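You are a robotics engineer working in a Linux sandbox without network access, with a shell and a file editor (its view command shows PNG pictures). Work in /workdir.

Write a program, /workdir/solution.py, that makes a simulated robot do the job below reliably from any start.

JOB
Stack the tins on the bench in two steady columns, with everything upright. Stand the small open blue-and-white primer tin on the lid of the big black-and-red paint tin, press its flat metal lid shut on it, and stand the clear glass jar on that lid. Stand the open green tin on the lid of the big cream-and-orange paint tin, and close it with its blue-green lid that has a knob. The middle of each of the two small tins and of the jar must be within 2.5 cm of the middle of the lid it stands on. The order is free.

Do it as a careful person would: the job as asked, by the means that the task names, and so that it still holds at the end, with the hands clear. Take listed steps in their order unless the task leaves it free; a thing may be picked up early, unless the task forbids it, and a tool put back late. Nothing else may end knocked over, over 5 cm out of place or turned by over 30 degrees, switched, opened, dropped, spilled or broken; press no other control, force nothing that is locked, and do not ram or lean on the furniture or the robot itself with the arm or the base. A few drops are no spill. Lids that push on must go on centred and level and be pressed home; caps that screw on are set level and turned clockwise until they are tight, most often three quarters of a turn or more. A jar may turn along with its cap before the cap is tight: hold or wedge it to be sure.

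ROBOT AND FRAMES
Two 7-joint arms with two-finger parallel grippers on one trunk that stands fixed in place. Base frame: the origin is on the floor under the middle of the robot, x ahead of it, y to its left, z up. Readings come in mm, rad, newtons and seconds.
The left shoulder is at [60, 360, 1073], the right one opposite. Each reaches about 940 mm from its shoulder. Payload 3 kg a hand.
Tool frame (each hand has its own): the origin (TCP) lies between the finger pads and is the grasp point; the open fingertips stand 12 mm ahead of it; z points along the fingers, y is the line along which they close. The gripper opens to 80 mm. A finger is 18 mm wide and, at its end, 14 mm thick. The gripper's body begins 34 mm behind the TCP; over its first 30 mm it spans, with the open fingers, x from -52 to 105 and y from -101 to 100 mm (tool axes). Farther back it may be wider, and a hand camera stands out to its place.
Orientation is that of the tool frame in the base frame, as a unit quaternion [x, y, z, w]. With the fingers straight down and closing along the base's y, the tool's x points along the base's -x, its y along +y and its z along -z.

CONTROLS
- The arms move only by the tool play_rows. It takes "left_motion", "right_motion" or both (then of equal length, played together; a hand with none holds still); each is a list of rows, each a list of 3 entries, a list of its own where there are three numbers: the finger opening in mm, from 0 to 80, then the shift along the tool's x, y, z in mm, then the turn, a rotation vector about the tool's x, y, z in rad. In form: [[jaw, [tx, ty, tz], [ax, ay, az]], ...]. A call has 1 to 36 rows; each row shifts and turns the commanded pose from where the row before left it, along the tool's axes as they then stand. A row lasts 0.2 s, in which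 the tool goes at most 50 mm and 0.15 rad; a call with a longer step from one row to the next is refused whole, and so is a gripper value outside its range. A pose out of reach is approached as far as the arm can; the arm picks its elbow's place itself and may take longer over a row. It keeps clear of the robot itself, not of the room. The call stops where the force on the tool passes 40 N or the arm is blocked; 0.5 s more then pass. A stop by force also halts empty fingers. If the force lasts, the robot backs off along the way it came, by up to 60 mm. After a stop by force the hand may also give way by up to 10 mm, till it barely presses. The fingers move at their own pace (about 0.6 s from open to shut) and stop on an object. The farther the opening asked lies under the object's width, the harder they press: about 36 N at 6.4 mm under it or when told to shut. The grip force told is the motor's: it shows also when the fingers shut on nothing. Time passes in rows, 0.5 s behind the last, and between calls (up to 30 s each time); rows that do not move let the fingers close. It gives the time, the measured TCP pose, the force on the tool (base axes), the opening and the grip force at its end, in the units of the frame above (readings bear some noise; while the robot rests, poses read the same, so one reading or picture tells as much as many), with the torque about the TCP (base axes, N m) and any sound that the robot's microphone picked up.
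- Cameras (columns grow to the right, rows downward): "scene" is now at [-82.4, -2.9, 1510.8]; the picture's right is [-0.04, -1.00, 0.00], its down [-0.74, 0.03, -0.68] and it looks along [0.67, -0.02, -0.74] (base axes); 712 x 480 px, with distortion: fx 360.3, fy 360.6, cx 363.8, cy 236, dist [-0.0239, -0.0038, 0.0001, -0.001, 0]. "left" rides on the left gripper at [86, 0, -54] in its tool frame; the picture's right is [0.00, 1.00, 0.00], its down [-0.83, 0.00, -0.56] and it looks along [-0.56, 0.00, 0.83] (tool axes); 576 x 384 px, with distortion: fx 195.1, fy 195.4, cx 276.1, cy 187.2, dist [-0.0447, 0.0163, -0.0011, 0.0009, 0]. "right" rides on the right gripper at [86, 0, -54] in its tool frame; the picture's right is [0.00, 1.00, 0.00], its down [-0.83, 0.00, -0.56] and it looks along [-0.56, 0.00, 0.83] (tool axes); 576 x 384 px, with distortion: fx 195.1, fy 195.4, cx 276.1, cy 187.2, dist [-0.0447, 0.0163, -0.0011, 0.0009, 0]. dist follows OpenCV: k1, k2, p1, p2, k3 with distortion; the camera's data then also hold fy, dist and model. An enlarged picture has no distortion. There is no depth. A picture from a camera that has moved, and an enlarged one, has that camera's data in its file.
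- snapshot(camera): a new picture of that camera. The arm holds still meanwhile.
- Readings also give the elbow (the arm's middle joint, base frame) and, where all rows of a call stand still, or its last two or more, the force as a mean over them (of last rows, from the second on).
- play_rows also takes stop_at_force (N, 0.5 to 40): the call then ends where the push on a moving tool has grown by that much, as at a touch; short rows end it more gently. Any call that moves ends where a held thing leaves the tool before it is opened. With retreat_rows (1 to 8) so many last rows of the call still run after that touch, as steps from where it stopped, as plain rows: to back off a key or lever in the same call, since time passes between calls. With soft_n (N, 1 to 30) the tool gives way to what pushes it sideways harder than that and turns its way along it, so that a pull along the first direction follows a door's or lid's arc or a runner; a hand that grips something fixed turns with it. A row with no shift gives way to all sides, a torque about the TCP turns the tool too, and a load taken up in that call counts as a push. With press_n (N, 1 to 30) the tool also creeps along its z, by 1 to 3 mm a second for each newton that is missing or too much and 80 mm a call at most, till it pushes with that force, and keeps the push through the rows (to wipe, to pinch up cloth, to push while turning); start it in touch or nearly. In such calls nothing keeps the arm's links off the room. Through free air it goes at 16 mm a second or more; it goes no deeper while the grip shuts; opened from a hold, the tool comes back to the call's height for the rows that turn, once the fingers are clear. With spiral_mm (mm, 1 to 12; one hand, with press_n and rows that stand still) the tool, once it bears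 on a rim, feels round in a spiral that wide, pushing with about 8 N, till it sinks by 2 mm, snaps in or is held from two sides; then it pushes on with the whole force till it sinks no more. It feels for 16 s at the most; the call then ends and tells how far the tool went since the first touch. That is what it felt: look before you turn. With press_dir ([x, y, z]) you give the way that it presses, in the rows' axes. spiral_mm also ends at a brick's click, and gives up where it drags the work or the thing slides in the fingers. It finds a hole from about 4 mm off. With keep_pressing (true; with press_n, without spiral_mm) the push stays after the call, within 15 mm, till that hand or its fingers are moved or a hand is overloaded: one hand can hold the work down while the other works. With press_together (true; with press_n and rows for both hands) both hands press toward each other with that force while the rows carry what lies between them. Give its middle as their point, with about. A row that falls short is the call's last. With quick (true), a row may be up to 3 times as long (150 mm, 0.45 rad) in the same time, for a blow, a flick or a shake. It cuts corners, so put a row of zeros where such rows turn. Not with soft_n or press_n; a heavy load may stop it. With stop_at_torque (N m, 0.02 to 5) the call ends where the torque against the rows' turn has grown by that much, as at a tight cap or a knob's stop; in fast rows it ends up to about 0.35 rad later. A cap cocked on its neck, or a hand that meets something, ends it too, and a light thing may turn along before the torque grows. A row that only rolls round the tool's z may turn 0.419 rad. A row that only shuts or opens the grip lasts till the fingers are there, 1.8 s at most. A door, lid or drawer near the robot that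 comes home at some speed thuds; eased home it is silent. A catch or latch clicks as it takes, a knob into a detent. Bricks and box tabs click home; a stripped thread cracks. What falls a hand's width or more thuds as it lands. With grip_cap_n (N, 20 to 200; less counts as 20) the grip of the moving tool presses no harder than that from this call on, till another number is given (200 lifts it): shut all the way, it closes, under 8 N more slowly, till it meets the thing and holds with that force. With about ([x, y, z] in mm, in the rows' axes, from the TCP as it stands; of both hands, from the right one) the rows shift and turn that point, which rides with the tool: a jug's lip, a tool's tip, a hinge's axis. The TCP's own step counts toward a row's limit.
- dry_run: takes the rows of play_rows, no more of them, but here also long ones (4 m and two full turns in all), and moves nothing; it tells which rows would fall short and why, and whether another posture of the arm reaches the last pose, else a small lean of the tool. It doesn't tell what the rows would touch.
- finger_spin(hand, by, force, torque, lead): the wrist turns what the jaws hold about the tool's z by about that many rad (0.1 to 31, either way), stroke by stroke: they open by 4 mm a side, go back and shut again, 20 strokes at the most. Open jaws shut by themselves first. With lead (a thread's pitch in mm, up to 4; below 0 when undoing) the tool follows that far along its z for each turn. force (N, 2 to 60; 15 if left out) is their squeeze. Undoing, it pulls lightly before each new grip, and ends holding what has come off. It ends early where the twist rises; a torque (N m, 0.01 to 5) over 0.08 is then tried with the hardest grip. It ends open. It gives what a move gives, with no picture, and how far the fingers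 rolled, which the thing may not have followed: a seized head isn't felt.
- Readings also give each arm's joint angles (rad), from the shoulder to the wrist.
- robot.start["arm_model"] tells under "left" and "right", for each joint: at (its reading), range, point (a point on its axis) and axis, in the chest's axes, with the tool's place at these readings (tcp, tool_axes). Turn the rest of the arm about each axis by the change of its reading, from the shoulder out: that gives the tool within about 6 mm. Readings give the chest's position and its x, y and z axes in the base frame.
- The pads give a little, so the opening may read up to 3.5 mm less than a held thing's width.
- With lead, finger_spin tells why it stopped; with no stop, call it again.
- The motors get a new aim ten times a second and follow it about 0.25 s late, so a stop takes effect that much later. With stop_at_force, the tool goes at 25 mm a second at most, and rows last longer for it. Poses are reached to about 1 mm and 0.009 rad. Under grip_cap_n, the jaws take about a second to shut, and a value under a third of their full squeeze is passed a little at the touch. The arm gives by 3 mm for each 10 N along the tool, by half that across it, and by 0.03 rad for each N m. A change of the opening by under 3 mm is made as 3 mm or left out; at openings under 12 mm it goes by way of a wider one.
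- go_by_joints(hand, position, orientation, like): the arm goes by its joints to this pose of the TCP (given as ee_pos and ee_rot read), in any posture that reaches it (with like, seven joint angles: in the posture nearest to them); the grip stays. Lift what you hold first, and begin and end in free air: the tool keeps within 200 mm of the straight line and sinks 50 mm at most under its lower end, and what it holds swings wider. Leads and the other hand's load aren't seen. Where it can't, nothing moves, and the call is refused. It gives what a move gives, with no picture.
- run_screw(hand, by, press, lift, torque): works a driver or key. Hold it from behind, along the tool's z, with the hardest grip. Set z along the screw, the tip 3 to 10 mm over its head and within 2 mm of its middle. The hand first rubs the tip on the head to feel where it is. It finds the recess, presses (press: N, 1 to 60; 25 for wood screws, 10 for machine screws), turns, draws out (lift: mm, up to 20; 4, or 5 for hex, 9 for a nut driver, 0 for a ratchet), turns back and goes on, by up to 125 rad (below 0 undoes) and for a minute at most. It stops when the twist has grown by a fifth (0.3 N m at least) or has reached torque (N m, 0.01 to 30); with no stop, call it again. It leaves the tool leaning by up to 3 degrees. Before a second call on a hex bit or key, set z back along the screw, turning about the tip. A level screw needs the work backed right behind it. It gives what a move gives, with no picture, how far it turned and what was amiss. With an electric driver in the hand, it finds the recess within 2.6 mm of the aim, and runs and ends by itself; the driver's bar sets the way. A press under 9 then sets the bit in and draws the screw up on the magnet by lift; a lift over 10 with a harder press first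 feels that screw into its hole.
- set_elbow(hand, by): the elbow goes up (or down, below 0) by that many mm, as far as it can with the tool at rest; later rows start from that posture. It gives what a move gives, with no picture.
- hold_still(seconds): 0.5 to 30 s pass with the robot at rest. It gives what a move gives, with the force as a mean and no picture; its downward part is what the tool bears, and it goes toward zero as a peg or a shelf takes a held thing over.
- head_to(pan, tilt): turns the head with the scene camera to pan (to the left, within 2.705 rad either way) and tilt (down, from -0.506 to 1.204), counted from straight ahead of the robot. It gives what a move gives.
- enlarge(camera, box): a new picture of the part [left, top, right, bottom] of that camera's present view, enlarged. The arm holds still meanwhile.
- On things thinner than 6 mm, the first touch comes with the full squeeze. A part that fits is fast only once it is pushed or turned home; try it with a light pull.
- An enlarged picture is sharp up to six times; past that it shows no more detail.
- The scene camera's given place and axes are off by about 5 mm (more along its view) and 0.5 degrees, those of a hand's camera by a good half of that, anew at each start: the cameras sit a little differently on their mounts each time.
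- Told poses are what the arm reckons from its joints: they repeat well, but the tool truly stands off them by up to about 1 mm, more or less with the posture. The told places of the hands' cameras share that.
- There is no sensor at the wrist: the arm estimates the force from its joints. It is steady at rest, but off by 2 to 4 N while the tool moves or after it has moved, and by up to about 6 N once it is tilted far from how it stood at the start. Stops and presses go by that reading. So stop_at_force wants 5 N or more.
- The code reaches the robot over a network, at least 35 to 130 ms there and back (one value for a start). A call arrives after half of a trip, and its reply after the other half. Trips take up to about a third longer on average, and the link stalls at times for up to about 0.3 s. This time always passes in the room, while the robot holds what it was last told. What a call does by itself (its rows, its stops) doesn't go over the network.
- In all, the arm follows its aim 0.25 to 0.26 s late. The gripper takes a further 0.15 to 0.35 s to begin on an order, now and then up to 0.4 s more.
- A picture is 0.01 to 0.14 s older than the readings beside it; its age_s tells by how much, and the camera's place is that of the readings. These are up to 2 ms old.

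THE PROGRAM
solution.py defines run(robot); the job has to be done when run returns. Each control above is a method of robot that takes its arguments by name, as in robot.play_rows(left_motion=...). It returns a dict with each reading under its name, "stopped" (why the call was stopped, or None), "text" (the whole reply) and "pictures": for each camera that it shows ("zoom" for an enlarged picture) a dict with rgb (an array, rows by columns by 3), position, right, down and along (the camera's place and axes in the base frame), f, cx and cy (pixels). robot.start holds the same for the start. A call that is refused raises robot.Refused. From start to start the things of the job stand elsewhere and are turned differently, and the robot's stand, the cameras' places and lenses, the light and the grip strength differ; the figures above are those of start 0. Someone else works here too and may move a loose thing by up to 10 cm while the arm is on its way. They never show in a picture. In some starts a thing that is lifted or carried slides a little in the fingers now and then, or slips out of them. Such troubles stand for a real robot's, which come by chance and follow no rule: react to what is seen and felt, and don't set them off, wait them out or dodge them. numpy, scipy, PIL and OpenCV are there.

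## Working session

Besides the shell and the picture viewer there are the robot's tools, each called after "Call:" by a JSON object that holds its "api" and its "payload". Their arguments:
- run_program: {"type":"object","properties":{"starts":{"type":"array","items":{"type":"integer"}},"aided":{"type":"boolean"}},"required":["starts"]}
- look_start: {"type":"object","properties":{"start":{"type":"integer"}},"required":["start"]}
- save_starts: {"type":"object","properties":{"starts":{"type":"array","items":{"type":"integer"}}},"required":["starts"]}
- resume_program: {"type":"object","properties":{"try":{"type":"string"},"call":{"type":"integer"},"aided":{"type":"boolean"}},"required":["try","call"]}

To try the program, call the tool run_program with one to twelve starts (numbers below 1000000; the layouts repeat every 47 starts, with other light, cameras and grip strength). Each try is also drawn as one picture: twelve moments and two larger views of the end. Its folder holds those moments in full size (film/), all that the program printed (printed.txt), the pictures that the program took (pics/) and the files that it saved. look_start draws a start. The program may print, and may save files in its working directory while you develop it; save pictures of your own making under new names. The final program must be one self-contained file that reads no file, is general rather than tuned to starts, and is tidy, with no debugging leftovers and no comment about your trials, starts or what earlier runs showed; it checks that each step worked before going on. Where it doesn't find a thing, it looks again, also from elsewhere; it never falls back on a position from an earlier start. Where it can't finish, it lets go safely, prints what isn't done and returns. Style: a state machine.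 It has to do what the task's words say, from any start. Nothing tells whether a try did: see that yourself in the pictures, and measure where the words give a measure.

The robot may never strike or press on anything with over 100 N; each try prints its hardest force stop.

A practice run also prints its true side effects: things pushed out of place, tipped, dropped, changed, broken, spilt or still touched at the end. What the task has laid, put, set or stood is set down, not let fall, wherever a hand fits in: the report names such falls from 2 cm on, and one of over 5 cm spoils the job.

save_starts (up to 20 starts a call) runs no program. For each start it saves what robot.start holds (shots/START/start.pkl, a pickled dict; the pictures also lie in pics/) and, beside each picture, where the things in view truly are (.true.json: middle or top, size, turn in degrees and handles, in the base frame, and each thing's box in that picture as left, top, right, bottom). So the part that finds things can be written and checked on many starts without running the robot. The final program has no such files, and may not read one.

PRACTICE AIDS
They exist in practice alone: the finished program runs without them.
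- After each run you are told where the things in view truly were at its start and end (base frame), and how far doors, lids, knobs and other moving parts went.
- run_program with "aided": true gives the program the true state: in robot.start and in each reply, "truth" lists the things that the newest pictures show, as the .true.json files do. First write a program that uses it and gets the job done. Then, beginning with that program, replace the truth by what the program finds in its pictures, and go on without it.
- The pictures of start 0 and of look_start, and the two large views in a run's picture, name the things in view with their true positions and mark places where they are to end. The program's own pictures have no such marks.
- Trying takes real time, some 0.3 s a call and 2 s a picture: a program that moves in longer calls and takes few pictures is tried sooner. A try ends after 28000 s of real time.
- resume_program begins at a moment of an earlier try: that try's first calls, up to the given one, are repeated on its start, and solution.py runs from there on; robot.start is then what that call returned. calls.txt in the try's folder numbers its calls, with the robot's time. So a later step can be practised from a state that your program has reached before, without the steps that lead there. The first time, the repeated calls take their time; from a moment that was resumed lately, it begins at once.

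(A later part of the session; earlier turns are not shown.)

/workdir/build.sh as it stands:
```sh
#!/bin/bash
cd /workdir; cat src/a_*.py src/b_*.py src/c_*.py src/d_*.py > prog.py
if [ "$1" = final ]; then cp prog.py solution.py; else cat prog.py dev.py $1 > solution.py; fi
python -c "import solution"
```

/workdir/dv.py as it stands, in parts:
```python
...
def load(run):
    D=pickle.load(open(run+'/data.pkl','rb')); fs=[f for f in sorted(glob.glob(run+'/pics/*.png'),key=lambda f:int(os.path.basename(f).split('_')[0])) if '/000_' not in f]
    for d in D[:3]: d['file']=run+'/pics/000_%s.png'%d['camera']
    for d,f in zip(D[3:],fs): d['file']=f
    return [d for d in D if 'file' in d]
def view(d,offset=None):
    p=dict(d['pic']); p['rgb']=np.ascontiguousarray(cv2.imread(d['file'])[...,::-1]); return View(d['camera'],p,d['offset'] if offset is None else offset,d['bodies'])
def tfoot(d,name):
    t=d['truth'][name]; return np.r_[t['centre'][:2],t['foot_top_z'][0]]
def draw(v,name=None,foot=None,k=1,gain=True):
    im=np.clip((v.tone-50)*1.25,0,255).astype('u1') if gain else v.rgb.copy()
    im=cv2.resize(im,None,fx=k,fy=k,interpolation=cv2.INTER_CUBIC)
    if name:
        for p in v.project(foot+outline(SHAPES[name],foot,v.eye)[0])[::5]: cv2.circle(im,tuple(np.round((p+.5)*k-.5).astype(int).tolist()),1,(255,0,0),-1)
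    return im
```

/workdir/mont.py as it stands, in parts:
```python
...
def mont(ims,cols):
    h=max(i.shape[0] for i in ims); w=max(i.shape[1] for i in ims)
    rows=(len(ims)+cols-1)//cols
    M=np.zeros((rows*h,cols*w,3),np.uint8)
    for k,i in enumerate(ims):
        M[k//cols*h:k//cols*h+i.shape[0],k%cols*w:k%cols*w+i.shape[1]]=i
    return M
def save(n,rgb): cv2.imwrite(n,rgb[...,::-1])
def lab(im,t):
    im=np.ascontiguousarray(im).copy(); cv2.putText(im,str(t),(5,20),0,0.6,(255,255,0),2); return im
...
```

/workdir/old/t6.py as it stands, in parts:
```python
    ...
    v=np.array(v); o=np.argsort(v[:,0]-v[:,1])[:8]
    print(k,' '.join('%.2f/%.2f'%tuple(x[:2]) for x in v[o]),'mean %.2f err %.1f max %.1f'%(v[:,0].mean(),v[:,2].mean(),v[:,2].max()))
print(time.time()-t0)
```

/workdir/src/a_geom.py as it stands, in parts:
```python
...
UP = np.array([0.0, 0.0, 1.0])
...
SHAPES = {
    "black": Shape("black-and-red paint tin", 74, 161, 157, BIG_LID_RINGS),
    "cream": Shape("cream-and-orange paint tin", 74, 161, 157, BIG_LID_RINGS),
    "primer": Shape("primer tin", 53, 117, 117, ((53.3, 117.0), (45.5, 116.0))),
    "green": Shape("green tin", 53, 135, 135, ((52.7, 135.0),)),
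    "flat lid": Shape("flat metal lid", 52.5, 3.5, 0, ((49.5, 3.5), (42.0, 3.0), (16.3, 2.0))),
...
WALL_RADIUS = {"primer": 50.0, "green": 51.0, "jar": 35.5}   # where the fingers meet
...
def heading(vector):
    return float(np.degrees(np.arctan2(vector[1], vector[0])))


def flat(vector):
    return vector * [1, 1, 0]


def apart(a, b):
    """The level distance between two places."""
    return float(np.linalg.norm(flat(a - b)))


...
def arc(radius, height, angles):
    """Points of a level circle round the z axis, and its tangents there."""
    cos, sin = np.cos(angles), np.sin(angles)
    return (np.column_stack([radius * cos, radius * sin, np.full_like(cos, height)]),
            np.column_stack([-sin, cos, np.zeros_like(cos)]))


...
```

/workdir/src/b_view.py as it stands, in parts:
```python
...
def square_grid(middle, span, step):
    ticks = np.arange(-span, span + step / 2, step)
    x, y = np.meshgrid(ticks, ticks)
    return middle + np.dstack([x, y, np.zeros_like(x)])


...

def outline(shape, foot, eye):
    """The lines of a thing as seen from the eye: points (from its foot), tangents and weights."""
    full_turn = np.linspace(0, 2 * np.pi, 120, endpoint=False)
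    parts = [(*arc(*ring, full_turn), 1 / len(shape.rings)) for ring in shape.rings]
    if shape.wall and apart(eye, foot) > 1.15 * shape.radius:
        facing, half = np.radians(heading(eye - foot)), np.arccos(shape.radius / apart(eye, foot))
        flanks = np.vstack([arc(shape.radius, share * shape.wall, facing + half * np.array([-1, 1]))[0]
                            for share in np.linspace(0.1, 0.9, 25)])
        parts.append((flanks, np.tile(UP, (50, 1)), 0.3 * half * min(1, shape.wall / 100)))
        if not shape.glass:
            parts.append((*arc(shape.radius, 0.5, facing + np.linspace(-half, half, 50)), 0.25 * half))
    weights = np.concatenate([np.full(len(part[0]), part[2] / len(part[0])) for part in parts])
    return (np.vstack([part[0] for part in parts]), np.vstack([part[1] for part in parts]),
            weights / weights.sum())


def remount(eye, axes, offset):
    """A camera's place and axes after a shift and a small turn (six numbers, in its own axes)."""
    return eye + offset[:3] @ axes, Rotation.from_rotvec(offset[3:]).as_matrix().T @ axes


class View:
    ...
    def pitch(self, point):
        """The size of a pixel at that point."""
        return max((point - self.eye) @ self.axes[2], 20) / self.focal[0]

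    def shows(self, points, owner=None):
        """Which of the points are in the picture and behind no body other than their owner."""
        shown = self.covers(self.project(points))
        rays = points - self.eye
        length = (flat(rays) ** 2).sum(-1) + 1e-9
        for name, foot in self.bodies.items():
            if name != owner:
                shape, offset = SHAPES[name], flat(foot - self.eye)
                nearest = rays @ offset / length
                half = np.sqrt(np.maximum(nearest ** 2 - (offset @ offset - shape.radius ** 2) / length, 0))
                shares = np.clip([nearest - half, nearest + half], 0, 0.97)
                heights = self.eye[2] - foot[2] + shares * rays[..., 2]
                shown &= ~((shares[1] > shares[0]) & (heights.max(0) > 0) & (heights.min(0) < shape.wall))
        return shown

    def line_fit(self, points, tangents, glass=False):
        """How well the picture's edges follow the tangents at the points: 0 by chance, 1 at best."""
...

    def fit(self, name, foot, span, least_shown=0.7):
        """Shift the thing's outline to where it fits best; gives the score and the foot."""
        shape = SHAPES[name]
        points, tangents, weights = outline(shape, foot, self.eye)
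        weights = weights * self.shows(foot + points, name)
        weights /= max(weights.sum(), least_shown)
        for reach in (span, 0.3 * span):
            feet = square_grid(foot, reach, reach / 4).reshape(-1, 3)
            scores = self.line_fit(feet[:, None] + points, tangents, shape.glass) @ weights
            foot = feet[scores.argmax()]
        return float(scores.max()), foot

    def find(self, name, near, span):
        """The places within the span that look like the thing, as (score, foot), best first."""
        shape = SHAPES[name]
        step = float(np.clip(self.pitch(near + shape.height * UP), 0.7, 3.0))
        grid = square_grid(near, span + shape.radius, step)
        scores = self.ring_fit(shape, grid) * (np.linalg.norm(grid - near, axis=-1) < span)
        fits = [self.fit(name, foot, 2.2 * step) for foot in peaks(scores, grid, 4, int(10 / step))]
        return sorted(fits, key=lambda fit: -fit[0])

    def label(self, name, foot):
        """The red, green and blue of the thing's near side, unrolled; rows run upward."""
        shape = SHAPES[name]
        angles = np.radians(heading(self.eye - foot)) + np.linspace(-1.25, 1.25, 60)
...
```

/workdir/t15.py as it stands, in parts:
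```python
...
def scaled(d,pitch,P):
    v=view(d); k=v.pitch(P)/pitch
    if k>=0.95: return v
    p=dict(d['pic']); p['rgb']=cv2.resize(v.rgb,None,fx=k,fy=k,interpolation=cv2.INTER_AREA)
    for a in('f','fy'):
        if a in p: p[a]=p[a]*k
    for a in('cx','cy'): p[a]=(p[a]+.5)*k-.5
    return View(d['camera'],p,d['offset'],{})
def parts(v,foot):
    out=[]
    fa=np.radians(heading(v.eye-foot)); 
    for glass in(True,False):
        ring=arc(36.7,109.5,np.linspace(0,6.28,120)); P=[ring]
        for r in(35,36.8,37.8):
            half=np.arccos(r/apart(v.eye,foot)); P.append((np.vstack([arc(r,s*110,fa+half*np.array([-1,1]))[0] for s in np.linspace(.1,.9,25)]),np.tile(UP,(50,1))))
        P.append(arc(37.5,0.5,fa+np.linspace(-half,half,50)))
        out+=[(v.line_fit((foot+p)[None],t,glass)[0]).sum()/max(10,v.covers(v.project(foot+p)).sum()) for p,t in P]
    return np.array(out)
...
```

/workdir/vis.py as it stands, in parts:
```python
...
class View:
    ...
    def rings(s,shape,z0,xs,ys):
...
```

View /workdir/start0/pics/000_scene.png

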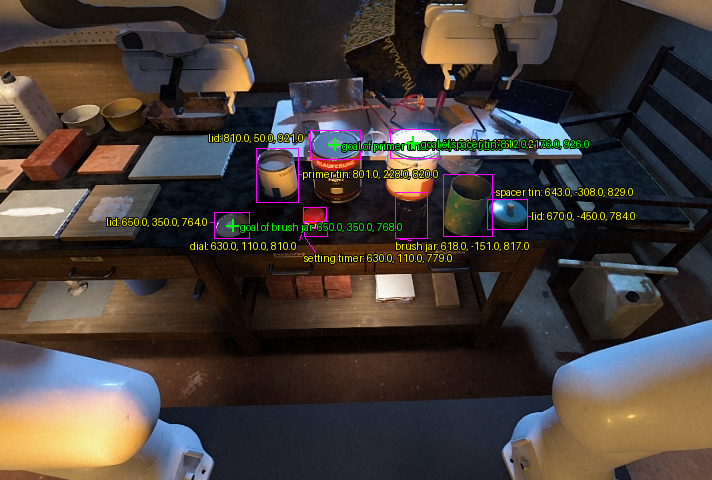

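```bash
cd /workdir && cat > t18.py <<'E'
from dv import *
ims=[]
for run in sorted(glob.glob('runs/01[23]_*')):
    seen=set()
    for d in load(run):
        if 'check_support' not in d['by'] or d['camera']=='scene': continue
        name=list(d['bodies'])[-1]
        if name not in WALL_RADIUS or name in seen: continue
        seen.add(name)
        v=view(d); f=d['bodies'][name]; v.bodies={}
        m=f+2*flat(d['pose'][0]-f)
        a=v.fit(name,f,5,least_shown=0.2); b=v.fit(name,m,5,least_shown=0.2)
        print(run[5:].ljust(12),name.ljust(7),'%.2f %.2f'%(a[0],b[0]),a[1]-f)
        if run[-2:] in('30','15','t9'): ims.append(lab(draw(v,name,f),run[9:]+' '+name))
save('v/a.png',mont(ims,3)) if ims else 0
E
cat mont.py; python t18.py
```

```text
from common import *
import cv2
def mont(ims,cols):
    h=max(i.shape[0] for i in ims); w=max(i.shape[1] for i in ims)
    rows=(len(ims)+cols-1)//cols
    M=np.zeros((rows*h,cols*w,3),np.uint8)
    for k,i in enumerate(ims):
        M[k//cols*h:k//cols*h+i.shape[0],k%cols*w:k%cols*w+i.shape[1]]=i
    return M
def save(n,rgb): cv2.imwrite(n,rgb[...,::-1])
def lab(im,t):
    im=np.ascontiguousarray(im).copy(); cv2.putText(im,str(t),(5,20),0,0.6,(255,255,0),2); return im
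if __name__=='__main__':
    cam=sys.argv[1]; ss=[int(x) for x in sys.argv[3:]]
    save(sys.argv[2],mont([lab(start(s)['pictures'][cam]['rgb'],s) for s in ss],2))
012_start0   primer  0.61 0.01 [ 0.38 -1.25  0.  ]
012_start0   green   0.57 0.07 [ 4.5  -1.38  0.  ]
012_start0   jar     0.11 0.08 [ 0.5 -0.5  0. ]
013_start15  primer  0.47 0.12 [4.   1.75 0.  ]
013_start15  green   0.14 0.18 [-4.12  3.75  0.  ]
013_start15  jar     0.12 0.09 [ 1.38 -0.5   0.  ]
013_start16  primer  0.58 0.11 [0.38 0.   0.  ]
013_start16  green   0.76 0.17 [0.38 1.25 0.  ]
013_start25  primer  0.47 0.11 [-4.12  3.38  0.  ]
013_start25  green   0.76 0.04 [-0.88 -0.88  0.  ]
013_start25  jar     0.13 0.07 [ 6.5 -4.   0. ]
013_start30  primer  0.24 0.10 [ 6.12 -5.75  0.  ]
013_start30  green   0.08 0.63 [5.38 3.38 0.  ]
013_start32  primer  0.57 0.11 [1.62 0.75 0.  ]
013_start32  green   0.39 0.15 [0.38 2.5  0.  ]
013_start32  jar     0.25 0.08 [ 4.5  -1.62  0.  ]
013_start4   primer  0.47 0.06 [0.88 3.38 0.  ]
013_start4   green   0.78 0.07 [2.12 3.75 0.  ]
013_start4   jar     0.21 0.09 [ 6.5 -1.5  0. ]
013_start43  primer  0.35 0.07 [-0.88  4.62  0.  ]
013_start43  green   0.45 0.14 [-1.25 -2.88  0.  ]
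013_start43  jar     0.19 0.10 [ 6.5  -1.75  0.  ]
013_start9   primer  0.53 0.11 [ 0.88 -1.62  0.  ]
013_start9   green   0.62 0.12 [-0.38  1.25  0.  ]
013_start9   jar     0.23 0.07 [ 3.38 -0.38  0.  ]
```

View /workdir/v/a.png

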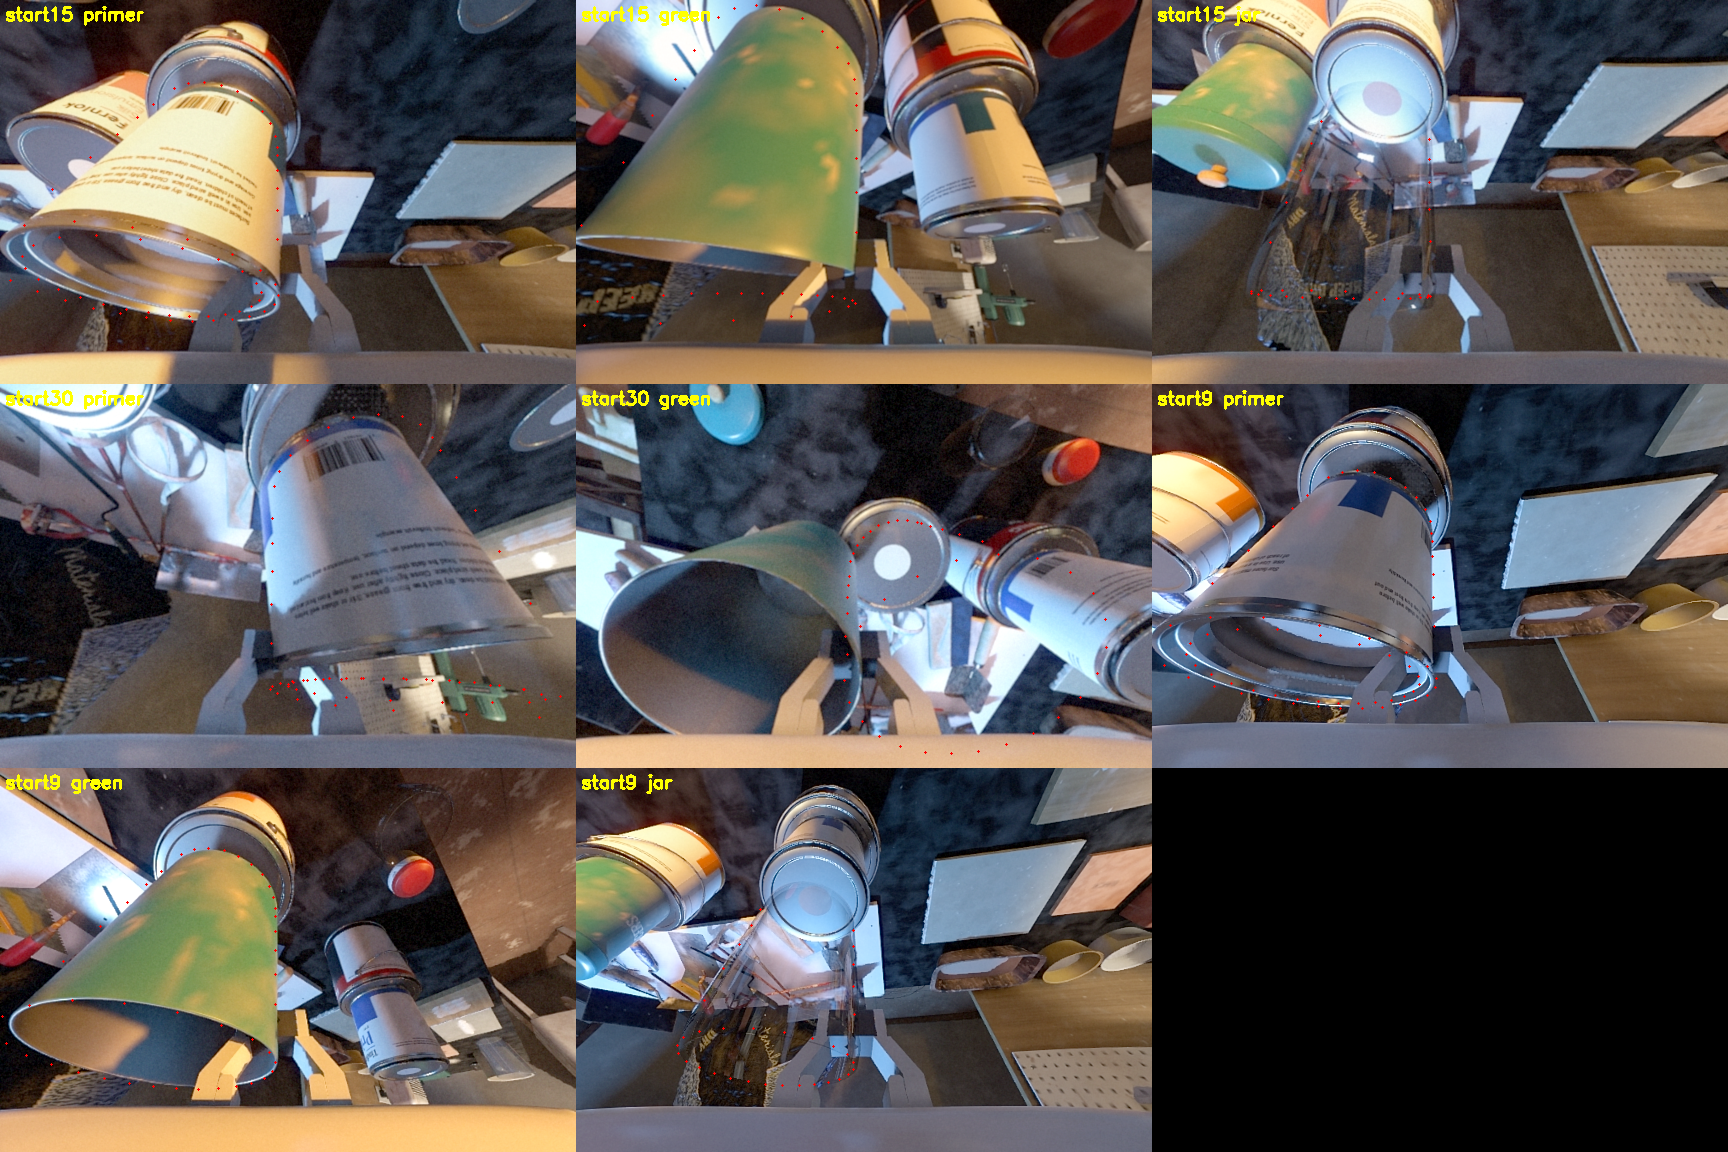

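```bash
cd /workdir && cat > t19.py <<'E'
from dv import *
out=[]
for name in('primer','green','knob lid','flat lid','jar','black'):
    sh=SHAPES[name]; rs=np.arange(sh.radius-14,sh.radius+4,.25); h0=sh.rings[0][1]; hs=np.arange(h0-9,h0+6,.25); S=0;n=0
    for run in sorted(glob.glob('runs/01[23]_*')):
        D=load(run); off={d['camera']:d['offset'] for d in D}
        for d in D:
            if d['camera']=='scene' or name not in d['truth'] or 'sight' not in d['by'] or not any(k==name and s<40 for k,_,s in d['finds']): continue
            t=tfoot(d,name)
            if name=='black': t[2]=762
            v=view(d,off[d['camera']]); a=np.linspace(0,6.28,90); 
            P=np.array([arc(r,h,a)[0] for h in hs for r in rs])+t
            S=S+v.line_fit(P,arc(1,0,a)[1],sh.glass).mean(1).reshape(len(hs),-1); n+=1
    S/=n
    pk=(S==ndimage.maximum_filter(S,7))&(S>.5*S.max())
    print(name,n,sh.rings,[(rs[j],hs[i],round(float(S[i,j]),2)) for i,j in zip(*np.nonzero(pk))])
    out.append(lab(cv2.applyColorMap(cv2.resize((np.clip(S/S.max(),0,1)[::-1]*255).astype('u1'),None,fx=4,fy=4),2)[...,::-1],name))
save('v/a.png',mont(out,3))
E
python t19.py | sed 's/np.float64//g'
```

```text
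primer 19 ((53.3, 117.0), (45.5, 116.0)) [((51.0), (112.5), 0.92), ((52.5), (117.25), 0.91)]
green 75 ((52.7, 135.0),) [((52.25), (134.5), 0.32)]
knob lid 22 ((55.5, 16.0), (11.0, 40.0)) [((55.0), (15.75), 0.59), ((51.0), (20.25), 0.57)]
flat lid 71 ((49.5, 3.5), (42.0, 3.0), (16.3, 2.0)) [((47.25), (-1.25), 0.54), ((41.75), (4.75), 0.64), ((49.0), (5.25), 0.62)]
jar 63 ((36.7, 109.5),) [((36.55), (112.25), 0.09)]
black 10 ((63.0, 161.0), (23.0, 160.0), (70.0, 161.0), (74.5, 157.0)) [((69.5), (153.25), 0.82), ((73.0), (154.0), 0.81), ((70.75), (155.75), 0.82), ((73.75), (157.75), 0.83), ((71.5), (159.75), 0.84), ((63.25), (162.5), 0.9), ((62.0), (163.75), 0.9)]
```

View /workdir/v/a.png

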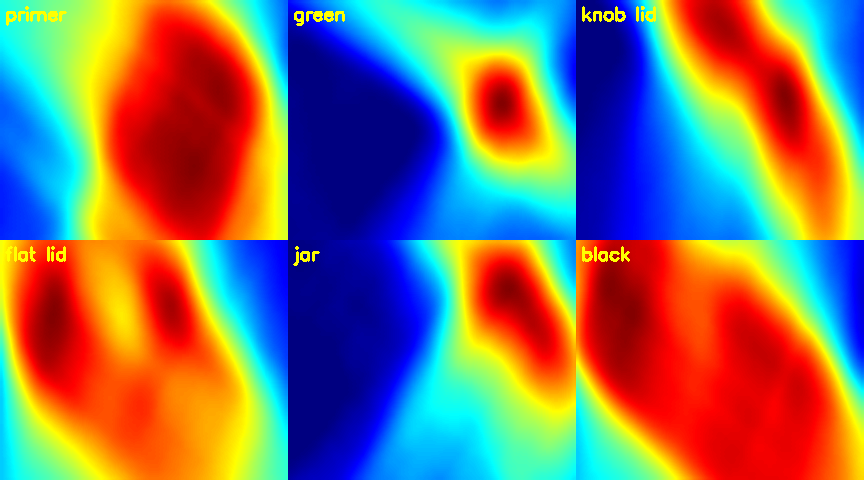

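```bash
cd /workdir && grep -hE 'find sight (left|right) (primer|green|knob lid) 28' runs/01[23]_*/log.txt | sed 's/^ *#[0-9]* find sight//' | awk '{print}' | sort -k2,2 -s | cut -c1-100 | awk 'NR<=60'
```

```text
 right green 28 pitch 0.66 0.95 0.12 0.11 [ 643.1 -308.8  762. ] err [ 0.1 -0.8]
 right green 28 pitch 0.61 0.94 0.18 0.14 0.13 [ 815.9 -179.6  923. ] err [ 0.9 -0.6]
 right green 28 pitch 0.61 0.93 0.24 0.16 0.10 [ 815.8 -179.4  923. ] err [ 0.8 -0.4]
 right green 28 pitch 0.54 0.97 0.24 0.19 0.07 [628.4 -69.2 762. ] err [ 0.4 -2.2]
 right green 28 pitch 0.49 0.94 0.15 0.15 0.15 [834.7 -51.1 923. ] err [ 1.7 -2.1]
 right green 28 pitch 0.49 0.94 0.15 0.15 0.13 [834.5 -50.9 923. ] err [ 1.5 -1.9]
 right green 28 pitch 0.70 0.97 0.23 0.13 0.08 [ 604.2 -161.8  762. ] err [-1.8 -0.8]
 right green 28 pitch 0.70 0.88 0.21 0.21 0.19 [ 779.4 -148.7  923. ] err [-0.6  0.3]
 right green 28 pitch 0.70 0.87 0.21 0.21 [ 779.  -149.2  923. ] err [-1.  -0.2]
 right green 28 pitch 0.70 0.87 0.20 0.18 0.17 [ 779.1 -148.9  923. ] err [-0.9  0.1]
 right green 28 pitch 0.66 0.96 0.16 0.09 0.06 [ 678.5 -251.4  762. ] err [-1.5 -1.4]
 right green 28 pitch 0.67 0.96 0.13 0.13 0.09 [ 609.3 -252.   762. ] err [-1.7 -1. ]
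 right green 28 pitch 0.61 0.93 0.24 0.15 [ 780.9 -103.   923. ] err [-0.1 -1. ]
 right green 28 pitch 0.61 0.93 0.24 0.22 0.16 [ 781.1 -102.9  923. ] err [ 0.1 -0.9]
 right green 28 pitch 0.70 0.90 0.24 0.16 [ 274.4 -558.8  762. ] err [2.4 2.2]
 right green 28 pitch 0.68 0.34 0.24 0.09 0.09 [ 456.1 -603.6  923. ] err [ 72.1 172.4]
 right green 28 pitch 0.54 0.85 0.25 0.23 0.12 [ 802.3 -377.6  762. ] err [1.3 0.4]
 right green 28 pitch 0.61 0.79 0.24 0.23 0.15 [817.5 -38.1 923. ] err [ 1.5 -0.1]
 right green 28 pitch 0.61 0.80 0.25 0.24 0.13 [817.4 -37.6 923. ] err [1.4 0.4]
 right green 28 pitch 0.70 0.95 0.15 0.13 0.10 [ 599.3 -307.2  762. ] err [-0.7  1.8]
 right green 28 pitch 0.69 0.95 0.39 0.32 0.25 [ 632.  -147.2  923. ] err [0.  1.8]
 right green 28 pitch 0.69 0.96 0.35 0.30 0.16 [ 631.7 -147.1  923. ] err [-0.3  1.9]
 right green 28 pitch 0.68 0.95 0.37 0.32 0.17 [ 631.7 -147.5  923. ] err [-0.3  1.5]
 left green 28 pitch 0.69 0.89 0.17 0.16 0.10 [ 374.  -251.3  762. ] err [-1.  -3.3]
 left green 28 pitch 0.69 0.88 0.20 0.10 [ 450.2 -244.   762. ] err [-0.8 -3. ]
 left green 28 pitch 0.70 0.85 0.32 0.12 0.10 [ 579.7 -111.   923. ] err [-0.3 -4. ]
 right green 28 pitch 0.69 0.94 0.38 0.35 0.16 [ 577.5 -110.1  923. ] err [-2.5 -3.1]
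 right green 28 pitch 0.70 0.97 0.11 0.06 0.05 [ 610.9 -233.5  762. ] err [-1.1  1.5]
 right green 28 pitch 0.70 0.81 0.26 0.22 0.18 [743.5 -62.9 923. ] err [-0.5  1.1]
 right green 28 pitch 0.70 0.81 0.29 0.27 0.23 [743.3 -62.8 923. ] err [-0.7  1.2]
 right knob lid 28 pitch 0.41 0.90 0.23 0.19 0.08 [ 669.8 -451.4  762. ] err [-0.2 -1.4]
 right knob lid 28 pitch 0.48 0.66 0.16 0.12 0.08 [ 819.3 -179.2 1044. ] err [ 1.3 -0.2]
 right knob lid 28 pitch 0.37 0.84 0.28 0.13 0.12 [ 669.9 -353.3  762. ] err [-0.1 -3.3]
 right knob lid 28 pitch 0.44 0.65 0.14 0.10 0.07 [ 832.2  -50.1 1044. ] err [ 1.2 -1.1]
 right knob lid 28 pitch 0.51 0.84 0.38 0.25 0.06 [ 619.2 -450.   762. ] err [-0.8 -0. ]
 right knob lid 28 pitch 0.50 0.84 0.37 0.25 0.05 [ 619.1 -450.1  762. ] err [-0.9 -0.1]
 right knob lid 28 pitch 0.47 0.63 0.13 0.11 0.07 [ 779.5 -148.3 1044. ] err [-0.5 -0.3]
 right knob lid 28 pitch 0.42 0.82 0.25 0.23 0.09 [ 618.6 -401.2  762. ] err [-1.4 -1.2]
 right knob lid 28 pitch 0.48 0.62 0.13 0.12 0.12 [ 781.8 -102.9 1044. ] err [ 0.8 -0.9]
 right knob lid 28 pitch 0.36 0.76 0.23 0.21 0.11 [ 670.2 -350.   762. ] err [ 0.2 -0. ]
 right knob lid 28 pitch 0.45 0.55 0.19 0.17 0.10 [ 820.7  -36.8 1044. ] err [2.7 0.2]
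 right knob lid 28 pitch 0.53 0.92 0.40 0.22 0.11 [ 469.3 -449.1  762. ] err [-0.7  0.9]
 right knob lid 28 pitch 0.53 0.91 0.40 0.22 0.07 [ 464.1 -448.4  762. ] err [-0.9  1.6]
 right knob lid 28 pitch 0.50 0.75 0.20 0.18 0.15 [ 627.2 -139.6 1044. ] err [0.2 1.4]
 right knob lid 28 pitch 0.51 0.94 0.31 0.19 0.11 [ 416.  -400.9  762. ] err [-4.  -0.9]
 right knob lid 28 pitch 0.50 0.73 0.29 0.18 0.18 [ 578.2 -112.2 1044. ] err [-1.8 -3.2]
 right knob lid 28 pitch 0.50 0.71 0.33 0.22 0.06 [ 619.2 -398.8  762. ] err [-0.8  1.2]
 right knob lid 28 pitch 0.47 0.55 0.18 0.17 0.12 [ 739.1  -55.4 1044. ] err [0.1 1.6]
 left primer 28 pitch 0.54 0.89 [797.4 229.6 762. ] err [-3.6  1.6]
 left primer 28 pitch 0.59 0.84 [805.6  52.3 923. ] err [-3.4  2.3]
 left primer 28 pitch 0.66 0.88 [792.1 300.2 762. ] err [-0.9  1.2]
 left primer 28 pitch 0.66 0.88 [792.4 307.  762. ] err [-1.6  1. ]
 left primer 28 pitch 0.66 0.87 [768.2 126.4 923. ] err [-1.8  1.4]
 left primer 28 pitch 0.67 0.89 [770.5 325.2 762. ] err [-0.5  1.2]
 left primer 28 pitch 0.65 0.88 0.32 [725.2 142.6 923. ] err [0.2 1.6]
 left primer 28 pitch 0.66 0.93 [792.6 359.  762. ] err [-0.4  1. ]
 left primer 28 pitch 0.66 0.85 [731.5  96.  923. ] err [-0.5  1. ]
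 right primer 28 pitch 0.51 0.84 0.42 [858.  -87.1 762. ] err [-0.   0.9]
 right primer 28 pitch 0.65 0.80 0.22 [ 612.7 -470.2  923. ] err [-0.3  1.8]
 left primer 28 pitch 0.66 0.95 [757.1 592.8 762. ] err [-1.9  0.8]
```

```bash
cd /workdir && python - <<'E'
import re
s=open('src/b_view.py').read()
a=s.index('def outline('); b=s.index('def remount(')
s=s[:a]+'''def outline(shape, foot, eye):
    """The lines of a thing as seen from the eye, each as points from its foot, tangents and weight."""
    full_turn = np.linspace(0, 2 * np.pi, 120, endpoint=False)
    ray = foot + shape.height * UP - eye
    openness = np.clip(-3 * ray[2] / np.linalg.norm(ray) - 0.4, 0.1, 1)
    lines = [(*arc(*ring, full_turn), openness / len(shape.rings)) for ring in shape.rings]
    if shape.wall and apart(eye, foot) > 1.15 * shape.radius:
        facing, half = np.radians(heading(eye - foot)), np.arccos(shape.radius / apart(eye, foot))
        bottom, tangents = arc(shape.radius, 0.5, facing + np.linspace(-half, half, 50))
        rise = np.outer(np.linspace(0.1, 0.9, 25) * shape.wall, UP)
        for end in bottom[[0, -1]]:
            lines.append((end + rise, np.tile(UP, (25, 1)), 0.15 * half * min(1, shape.wall / 100)))
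        if not shape.glass:
            lines.append((bottom, tangents, 0.25 * half))
    total = sum(weight for _, _, weight in lines)
    return [(points, tangents, weight / total) for points, tangents, weight in lines]


'''+s[b:]
a=s.index('    def fit(self'); b=s.index('    def find(self')
s=s[:a]+'''    def fit(self, name, foot, span, least_shown=0.7):
        """Shift the thing's outline to where it fits best; gives the score and the foot.

        Glass is easily mistaken, so a low power makes it score only if all of its lines show.
        """
        shape = SHAPES[name]
        power = 0.3 if shape.glass else 1.0
        lines = []
        for points, tangents, weight in outline(shape, foot, self.eye):
            shown = self.shows(foot + points, name)
            if shown.any():
                lines.append((points[shown], tangents[shown], weight * shown.mean()))
        if not lines:
            return 0.0, foot
        total = sum(weight for _, _, weight in lines)
        for reach in (span, 0.3 * span):
            feet = square_grid(foot, reach, reach / 4).reshape(-1, 1, 3)
            scores = sum(
                weight / total * self.line_fit(feet + points, tangents, shape.glass).mean(1).clip(0) ** power
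                for points, tangents, weight in lines)
            foot = feet[scores.argmax(), 0]
        return float(scores.max() ** (1 / power) * min(1.0, total / least_shown)), foot

'''+s[b:]
s=s.replace('''            if name != owner:
                shape, offset''','''            if name != owner and not SHAPES[name].glass:
                shape, offset''')
open('src/b_view.py','w').write(s)
s=open('src/a_geom.py').read()
s=s.replace('((53.3, 117.0), (45.5, 116.0))','((53.5, 116.0), (45.8, 114.5))')
open('src/a_geom.py','w').write(s)
s=open('dv.py').read()
s=s.replace("outline(SHAPES[name],foot,v.eye)[0])","np.vstack([l[0] for l in outline(SHAPES[name],foot,v.eye)]))")
open('dv.py','w').write(s)
E
./build.sh; cat > t20.py <<'E'
from dv import *
from multiprocessing import Pool
exec(open('t15.py').read().split('def parts')[0])
def one(run):
    cv2.setNumThreads(1)
    R=[]; D=load(run); off={d['camera']:d['offset'] for d in D}
    for d in D:
        if d['n']>260: break
        done=set()
        for k,near,span in d['finds']:
            if k not in d['truth'] or k in done: continue
            done.add(k)
            t=tfoot(d,k)
            if k in('black','cream'): t[2]=762
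            if d['truth'][k]['tilt']>10: continue
            d['offset']=off[d['camera']]
            v=scaled(d,0.5,near+SHAPES[k].height*UP); v.bodies=d['bodies']
            F=v.find(k,near,130); got=False
            for sc,f in F:
                e=np.linalg.norm(f-t); true=e<(15 if d['camera']=='scene' else 8)
                if true and got or not true and e<30: continue
                if not true and any(o!=k and abs(p[2]-f[2])<1 and apart(p,f)<0.8*(SHAPES[k].radius+SHAPES[o].radius) for o,p in [(o,np.r_[tfoot(d,o)[:2],762 if o in('black','cream') else tfoot(d,o)[2]]) for o in d['truth']]): continue
                got|=true
                R.append((k,'head' if d['camera']=='scene' else 'glance' if 'glance' in d['by'] else 'hand',near[2]>800,true,sc,e,run.split('start')[1],d['n']))
            if not got and np.linalg.norm(near-t)<span and 'sight' in d['by']: R.append((k,'head' if d['camera']=='scene' else 'hand',near[2]>800,True,0,0,run.split('start')[1],d['n']))
    return R
if __name__=='__main__':
    R=sum(Pool(8).map(one,sorted(glob.glob(sys.argv[1]))),[])
    for k in SHAPES:
        for c in('head','hand','glance'):
            for up in(False,True):
                T=sorted([r for r in R if r[:4]==(k,c,up,True)],key=lambda r:r[4]); F=sorted([r for r in R if r[:4]==(k,c,up,False)],key=lambda r:-r[4])
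                if T or F: print(k.ljust(8),c.ljust(6),'up' if up else '  ',str(len(T)).rjust(3),'T',' '.join('%.2f(%s#%d)'%(r[4],r[6],r[7]) for r in T[:3]),'med %.2f'%np.median([r[4] for r in T] or [0]),'err %.1f'%np.mean([r[5] for r in T] or [0]),'F',' '.join('%.2f(%s#%d)'%(r[4],r[6],r[7]) for r in F[:3]))
E
nproc; time python t20.py 'runs/01[23]_*'
```

```text
2
black    head        9 T 0.38(32#1) 0.82(15#14) 0.82(30#36) med 0.84 err 2.7 F 0.21(16#1) 0.20(15#14) 0.20(9#1)
black    hand       10 T 0.82(15#49) 0.83(15#72) 0.84(16#44) med 0.86 err 1.3 F 0.23(25#43) 0.23(0#43) 0.22(25#43)
black    glance     17 T 0.40(16#35) 0.49(16#21) 0.58(9#20) med 0.68 err 3.0 F 0.37(4#37) 0.35(25#37) 0.32(4#34)
cream    head        9 T 0.00(32#2) 0.71(16#2) 0.84(9#2) med 0.88 err 2.7 F 0.25(0#2) 0.18(15#15) 0.17(9#2)
cream    hand       11 T 0.86(30#133) 0.89(43#107) 0.89(0#123) med 0.91 err 2.0 F 0.24(25#117) 0.24(25#141) 0.19(25#141)
cream    glance     26 T 0.30(30#136) 0.50(16#127) 0.56(9#121) med 0.66 err 3.7 F 0.27(32#35) 0.25(15#34) 0.23(25#28)
primer   head       10 T 0.45(32#4) 0.79(30#4) 0.82(25#3) med 0.83 err 2.9 F 0.33(15#67) 0.31(15#67) 0.29(30#3)
primer   hand       10 T 0.84(30#57) 0.89(16#48) 0.89(15#76) med 0.90 err 1.5 F 0.25(16#48) 0.21(25#47) 0.17(32#48)
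primer   hand   up   9 T 0.82(30#72) 0.83(9#62) 0.84(32#63) med 0.87 err 1.7 F 0.34(16#63) 0.30(0#62) 0.30(9#62)
primer   glance     37 T 0.51(15#20) 0.55(0#17) 0.59(16#15) med 0.81 err 2.3 F 0.34(16#35) 0.32(15#26) 0.31(32#24)
green    head       12 T 0.00(32#5) 0.75(30#5) 0.87(4#4) med 0.95 err 3.4 F 0.44(0#4) 0.33(30#5) 0.31(43#127)
green    hand       11 T 0.87(32#122) 0.89(43#138) 0.90(30#137) med 0.95 err 2.2 F 0.29(32#122) 0.26(4#134) 0.26(25#121)
green    hand   up  18 T 0.80(32#137) 0.81(32#141) 0.81(9#137) med 0.92 err 1.7 F 0.39(43#159) 0.33(16#168) 0.31(9#137)
green    glance     38 T 0.72(32#32) 0.78(32#35) 0.84(4#28) med 0.92 err 2.1 F 0.30(16#29) 0.26(4#133) 0.24(32#38)
flat lid head        9 T 0.00(32#6) 0.77(0#5) 0.81(9#5) med 0.82 err 2.4 F 0.16(32#6) 0.16(32#6) 0.15(16#5)
flat lid hand       34 T 0.81(0#84) 0.81(0#78) 0.81(0#72) med 0.92 err 1.9 F 0.21(16#85) 0.19(9#66) 0.19(9#79)
flat lid hand   up  20 T 0.83(9#169) 0.83(9#106) 0.84(0#111) med 0.90 err 2.0 F 0.36(43#96) 0.27(4#118) 0.27(25#105)
flat lid glance     53 T 0.45(25#37) 0.50(9#37) 0.54(0#14) med 0.79 err 1.6 F 0.30(0#37) 0.29(16#29) 0.29(9#37)
knob lid head       11 T 0.00(30#7) 0.79(25#6) 0.81(16#6) med 0.82 err 4.1 F 0.40(32#7) 0.30(9#6) 0.30(16#6)
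knob lid hand       11 T 0.75(9#145) 0.83(32#145) 0.84(16#151) med 0.84 err 1.7 F 0.20(30#29) 0.20(4#182) 0.19(16#151)
knob lid hand   up   8 T 0.55(32#162) 0.56(9#163) 0.62(25#185) med 0.63 err 1.9 F 0.31(4#170) 0.29(16#189) 0.29(43#180)
knob lid glance     38 T 0.60(43#112) 0.66(0#31) 0.70(9#144) med 0.79 err 2.3 F 0.25(15#40) 0.25(25#31) 0.25(9#28)
timer    head        6 T 0.35(32#8) 0.65(15#7) 0.73(9#7) med 0.75 err 2.7 F 0.29(9#7) 0.28(4#7) 0.23(0#7)
timer    glance     47 T 0.26(4#37) 0.41(25#37) 0.41(32#18) med 0.63 err 1.9 F 0.50(15#34) 0.44(4#37) 0.37(0#28)
jar      head       10 T 0.30(32#10) 0.49(15#13) 0.50(25#9) med 0.54 err 2.7 F 0.23(0#9) 0.22(0#9) 0.21(0#209)
jar      hand       11 T 0.27(16#245) 0.30(16#223) 0.35(16#244) med 0.52 err 2.7 F 0.26(43#189) 0.24(32#172) 0.23(15#201)
jar      hand   up  13 T 0.00(0#194) 0.00(15#222) 0.00(25#213) med 0.23 err 2.2 F 0.36(30#224) 0.27(25#212) 0.25(15#222)
jar      glance     29 T 0.06(9#17) 0.16(0#37) 0.17(25#28) med 0.31 err 2.4 F 0.21(15#200) 0.20(43#188) 0.20(32#171)
real	0m59.057s
user	1m43.489s
sys	0m10.241s
```

```bash
cd /workdir && cat > t21.py <<'E'
from dv import *
exec(open('t15.py').read().split('def parts')[0])
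ims=[]
for run in sorted(glob.glob('runs/01[23]_*')):
    for d in load(run):
        if 'jar' in d['truth'] and d['finds'] and d['finds'][0][0]=='jar' and d['finds'][0][1][2]>800 and 'sight' in d['by']:
            t=tfoot(d,'jar'); k,near,span=d['finds'][0]
            v=scaled(d,0.5,near+110*UP); v.bodies=d['bodies']
            sc,f=v.fit('jar',t,3)
            print(run[9:],d['n'],span,'%.2f'%v.pitch(t+110*UP),'fit %.2f'%sc,f-t,np.array([v.line_fit((f+p)[None],tt,True).mean() for p,tt,w in outline(SHAPES['jar'],f,v.eye)]),np.array([w for p,tt,w in outline(SHAPES['jar'],f,v.eye)]),[(round(s,2),int(apart(g,t))) for s,g in v.find('jar',near,28)],near-t)
            if span<40: ims.append(lab(draw(view(d)),run[9:]))
save('v/a.png',mont(ims[:6],3))
E
python t21.py
```

```text
start0 193 28 0.51 fit 0.22 [ 0.98 -0.23  0.  ] [0.15 0.65 0.39] [0.71 0.14 0.14] [(0.2, 0), (0.13, 15), (0.04, 15), (0.0, 24)] [-2.38  3.05  0.5 ]
start0 194 130 0.95 fit 0.15 [ 0.   -0.23  0.  ] [0.09 0.51 0.3 ] [0.71 0.14 0.14] [(0.15, 1), (0.14, 4), (0.13, 14), (0.04, 30)] [-2.38  3.05  0.5 ]
start0 199 60 0.51 fit 0.20 [-1.2  3.9  0. ] [0.13 0.56 0.4 ] [0.71 0.14 0.14] [(0.2, 4), (0.19, 2), (0.13, 12), (0.04, 31)] [-2.59  2.65  0.5 ]
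start15 216 28 0.50 fit 0.23 [ 3.15 -0.6   0.  ] [0.15 0.64 0.45] [0.72 0.14 0.14] [(0.23, 1), (0.12, 28), (0.11, 16), (0.04, 27)] [ 1.02 -0.04  0.5 ]
start15 217 130 0.93 fit 0.21 [ 2.48 -0.53  0.  ] [0.13 0.68 0.4 ] [0.72 0.14 0.14] [(0.21, 2), (0.12, 16), (0.1, 28), (0.08, 17)] [ 1.02 -0.04  0.5 ]
start15 222 60 0.50 fit 0.20 [ 0.45 -1.95  0.  ] [0.14 0.54 0.35] [0.72 0.14 0.14] [(0.21, 4), (0.2, 1), (0.17, 18), (0.1, 27)] [0.66 0.32 0.5 ]
start16 205 60 0.80 fit 0.00 [0. 0. 0.] [0. 0. 0.] [0.69 0.15 0.15] [(0.21, 483), (0.07, 498), (0.03, 459), (0.03, 510)] [168.44 453.09 281.5 ]
start16 228 60 0.80 fit 0.00 [0. 0. 0.] [0. 0. 0.] [0.69 0.15 0.15] [(0.22, 483), (0.06, 498), (0.03, 459), (0.01, 481)] [168.44 452.89 281.5 ]
start16 250 60 0.79 fit 0.00 [0. 0. 0.] [0. 0. 0.] [0.69 0.15 0.15] [(0.19, 484), (0.11, 490), (0.04, 462), (0.03, 460)] [168.64 452.89 281.5 ]
start16 272 60 0.80 fit 0.00 [0. 0. 0.] [0. 0. 0.] [0.69 0.15 0.15] [(0.21, 482), (0.17, 477), (0.12, 489), (0.05, 465)] [168.37 453.12 281.5 ]
start25 212 28 0.53 fit 0.25 [3.9  0.53 0.  ] [0.16 0.6  0.55] [0.71 0.14 0.14] [(0.26, 4), (0.13, 39), (0.08, 23), (0.03, 27)] [-13.64  -0.88   0.5 ]
start25 213 130 1.00 fit 0.14 [0.   1.72 0.  ] [0.08 0.5  0.35] [0.71 0.14 0.14] [(0.14, 1), (0.08, 22), (0.06, 30), (0.05, 29)] [-13.64  -0.88   0.5 ]
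start25 218 60 0.50 fit 0.23 [ 3.9 -0.6  0. ] [0.14 0.67 0.55] [0.71 0.14 0.14] [(0.24, 4), (0.12, 30), (0.09, 22), (0.03, 26)] [-11.03  -0.1    0.5 ]
start30 224 60 0.69 fit 0.00 [0. 0. 0.] [0. 0. 0.] [0.74 0.13 0.13] [(0.07, 211), (0.05, 215), (0.04, 209), (0.02, 224)] [191.61 -51.7  281.5 ]
start32 187 28 0.51 fit 0.36 [2.48 1.28 0.  ] [0.29 0.47 0.69] [0.72 0.14 0.14] [(0.35, 2), (0.2, 12), (0.19, 30), (0.15, 27)] [-1.83  1.29  0.5 ]
start4 227 28 0.50 fit 0.43 [ 3.9  -2.02  0.  ] [0.36 0.67 0.66] [0.72 0.14 0.14] [(0.43, 4), (0.19, 23), (0.08, 17), (0.03, 17)] [0.57 1.01 0.5 ]
start43 204 28 0.50 fit 0.42 [-0.52 -3.    0.  ] [0.36 0.51 0.67] [0.72 0.14 0.14] [(0.41, 3), (0.1, 27), (0.08, 24)] [-1.02 -0.73  0.5 ]
start9 189 28 0.50 fit 0.47 [ 2.77 -0.23  0.  ] [0.41 0.72 0.58] [0.72 0.14 0.14] [(0.46, 2), (0.09, 26), (0.06, 28)] [-0.74  0.54  0.5 ]
```

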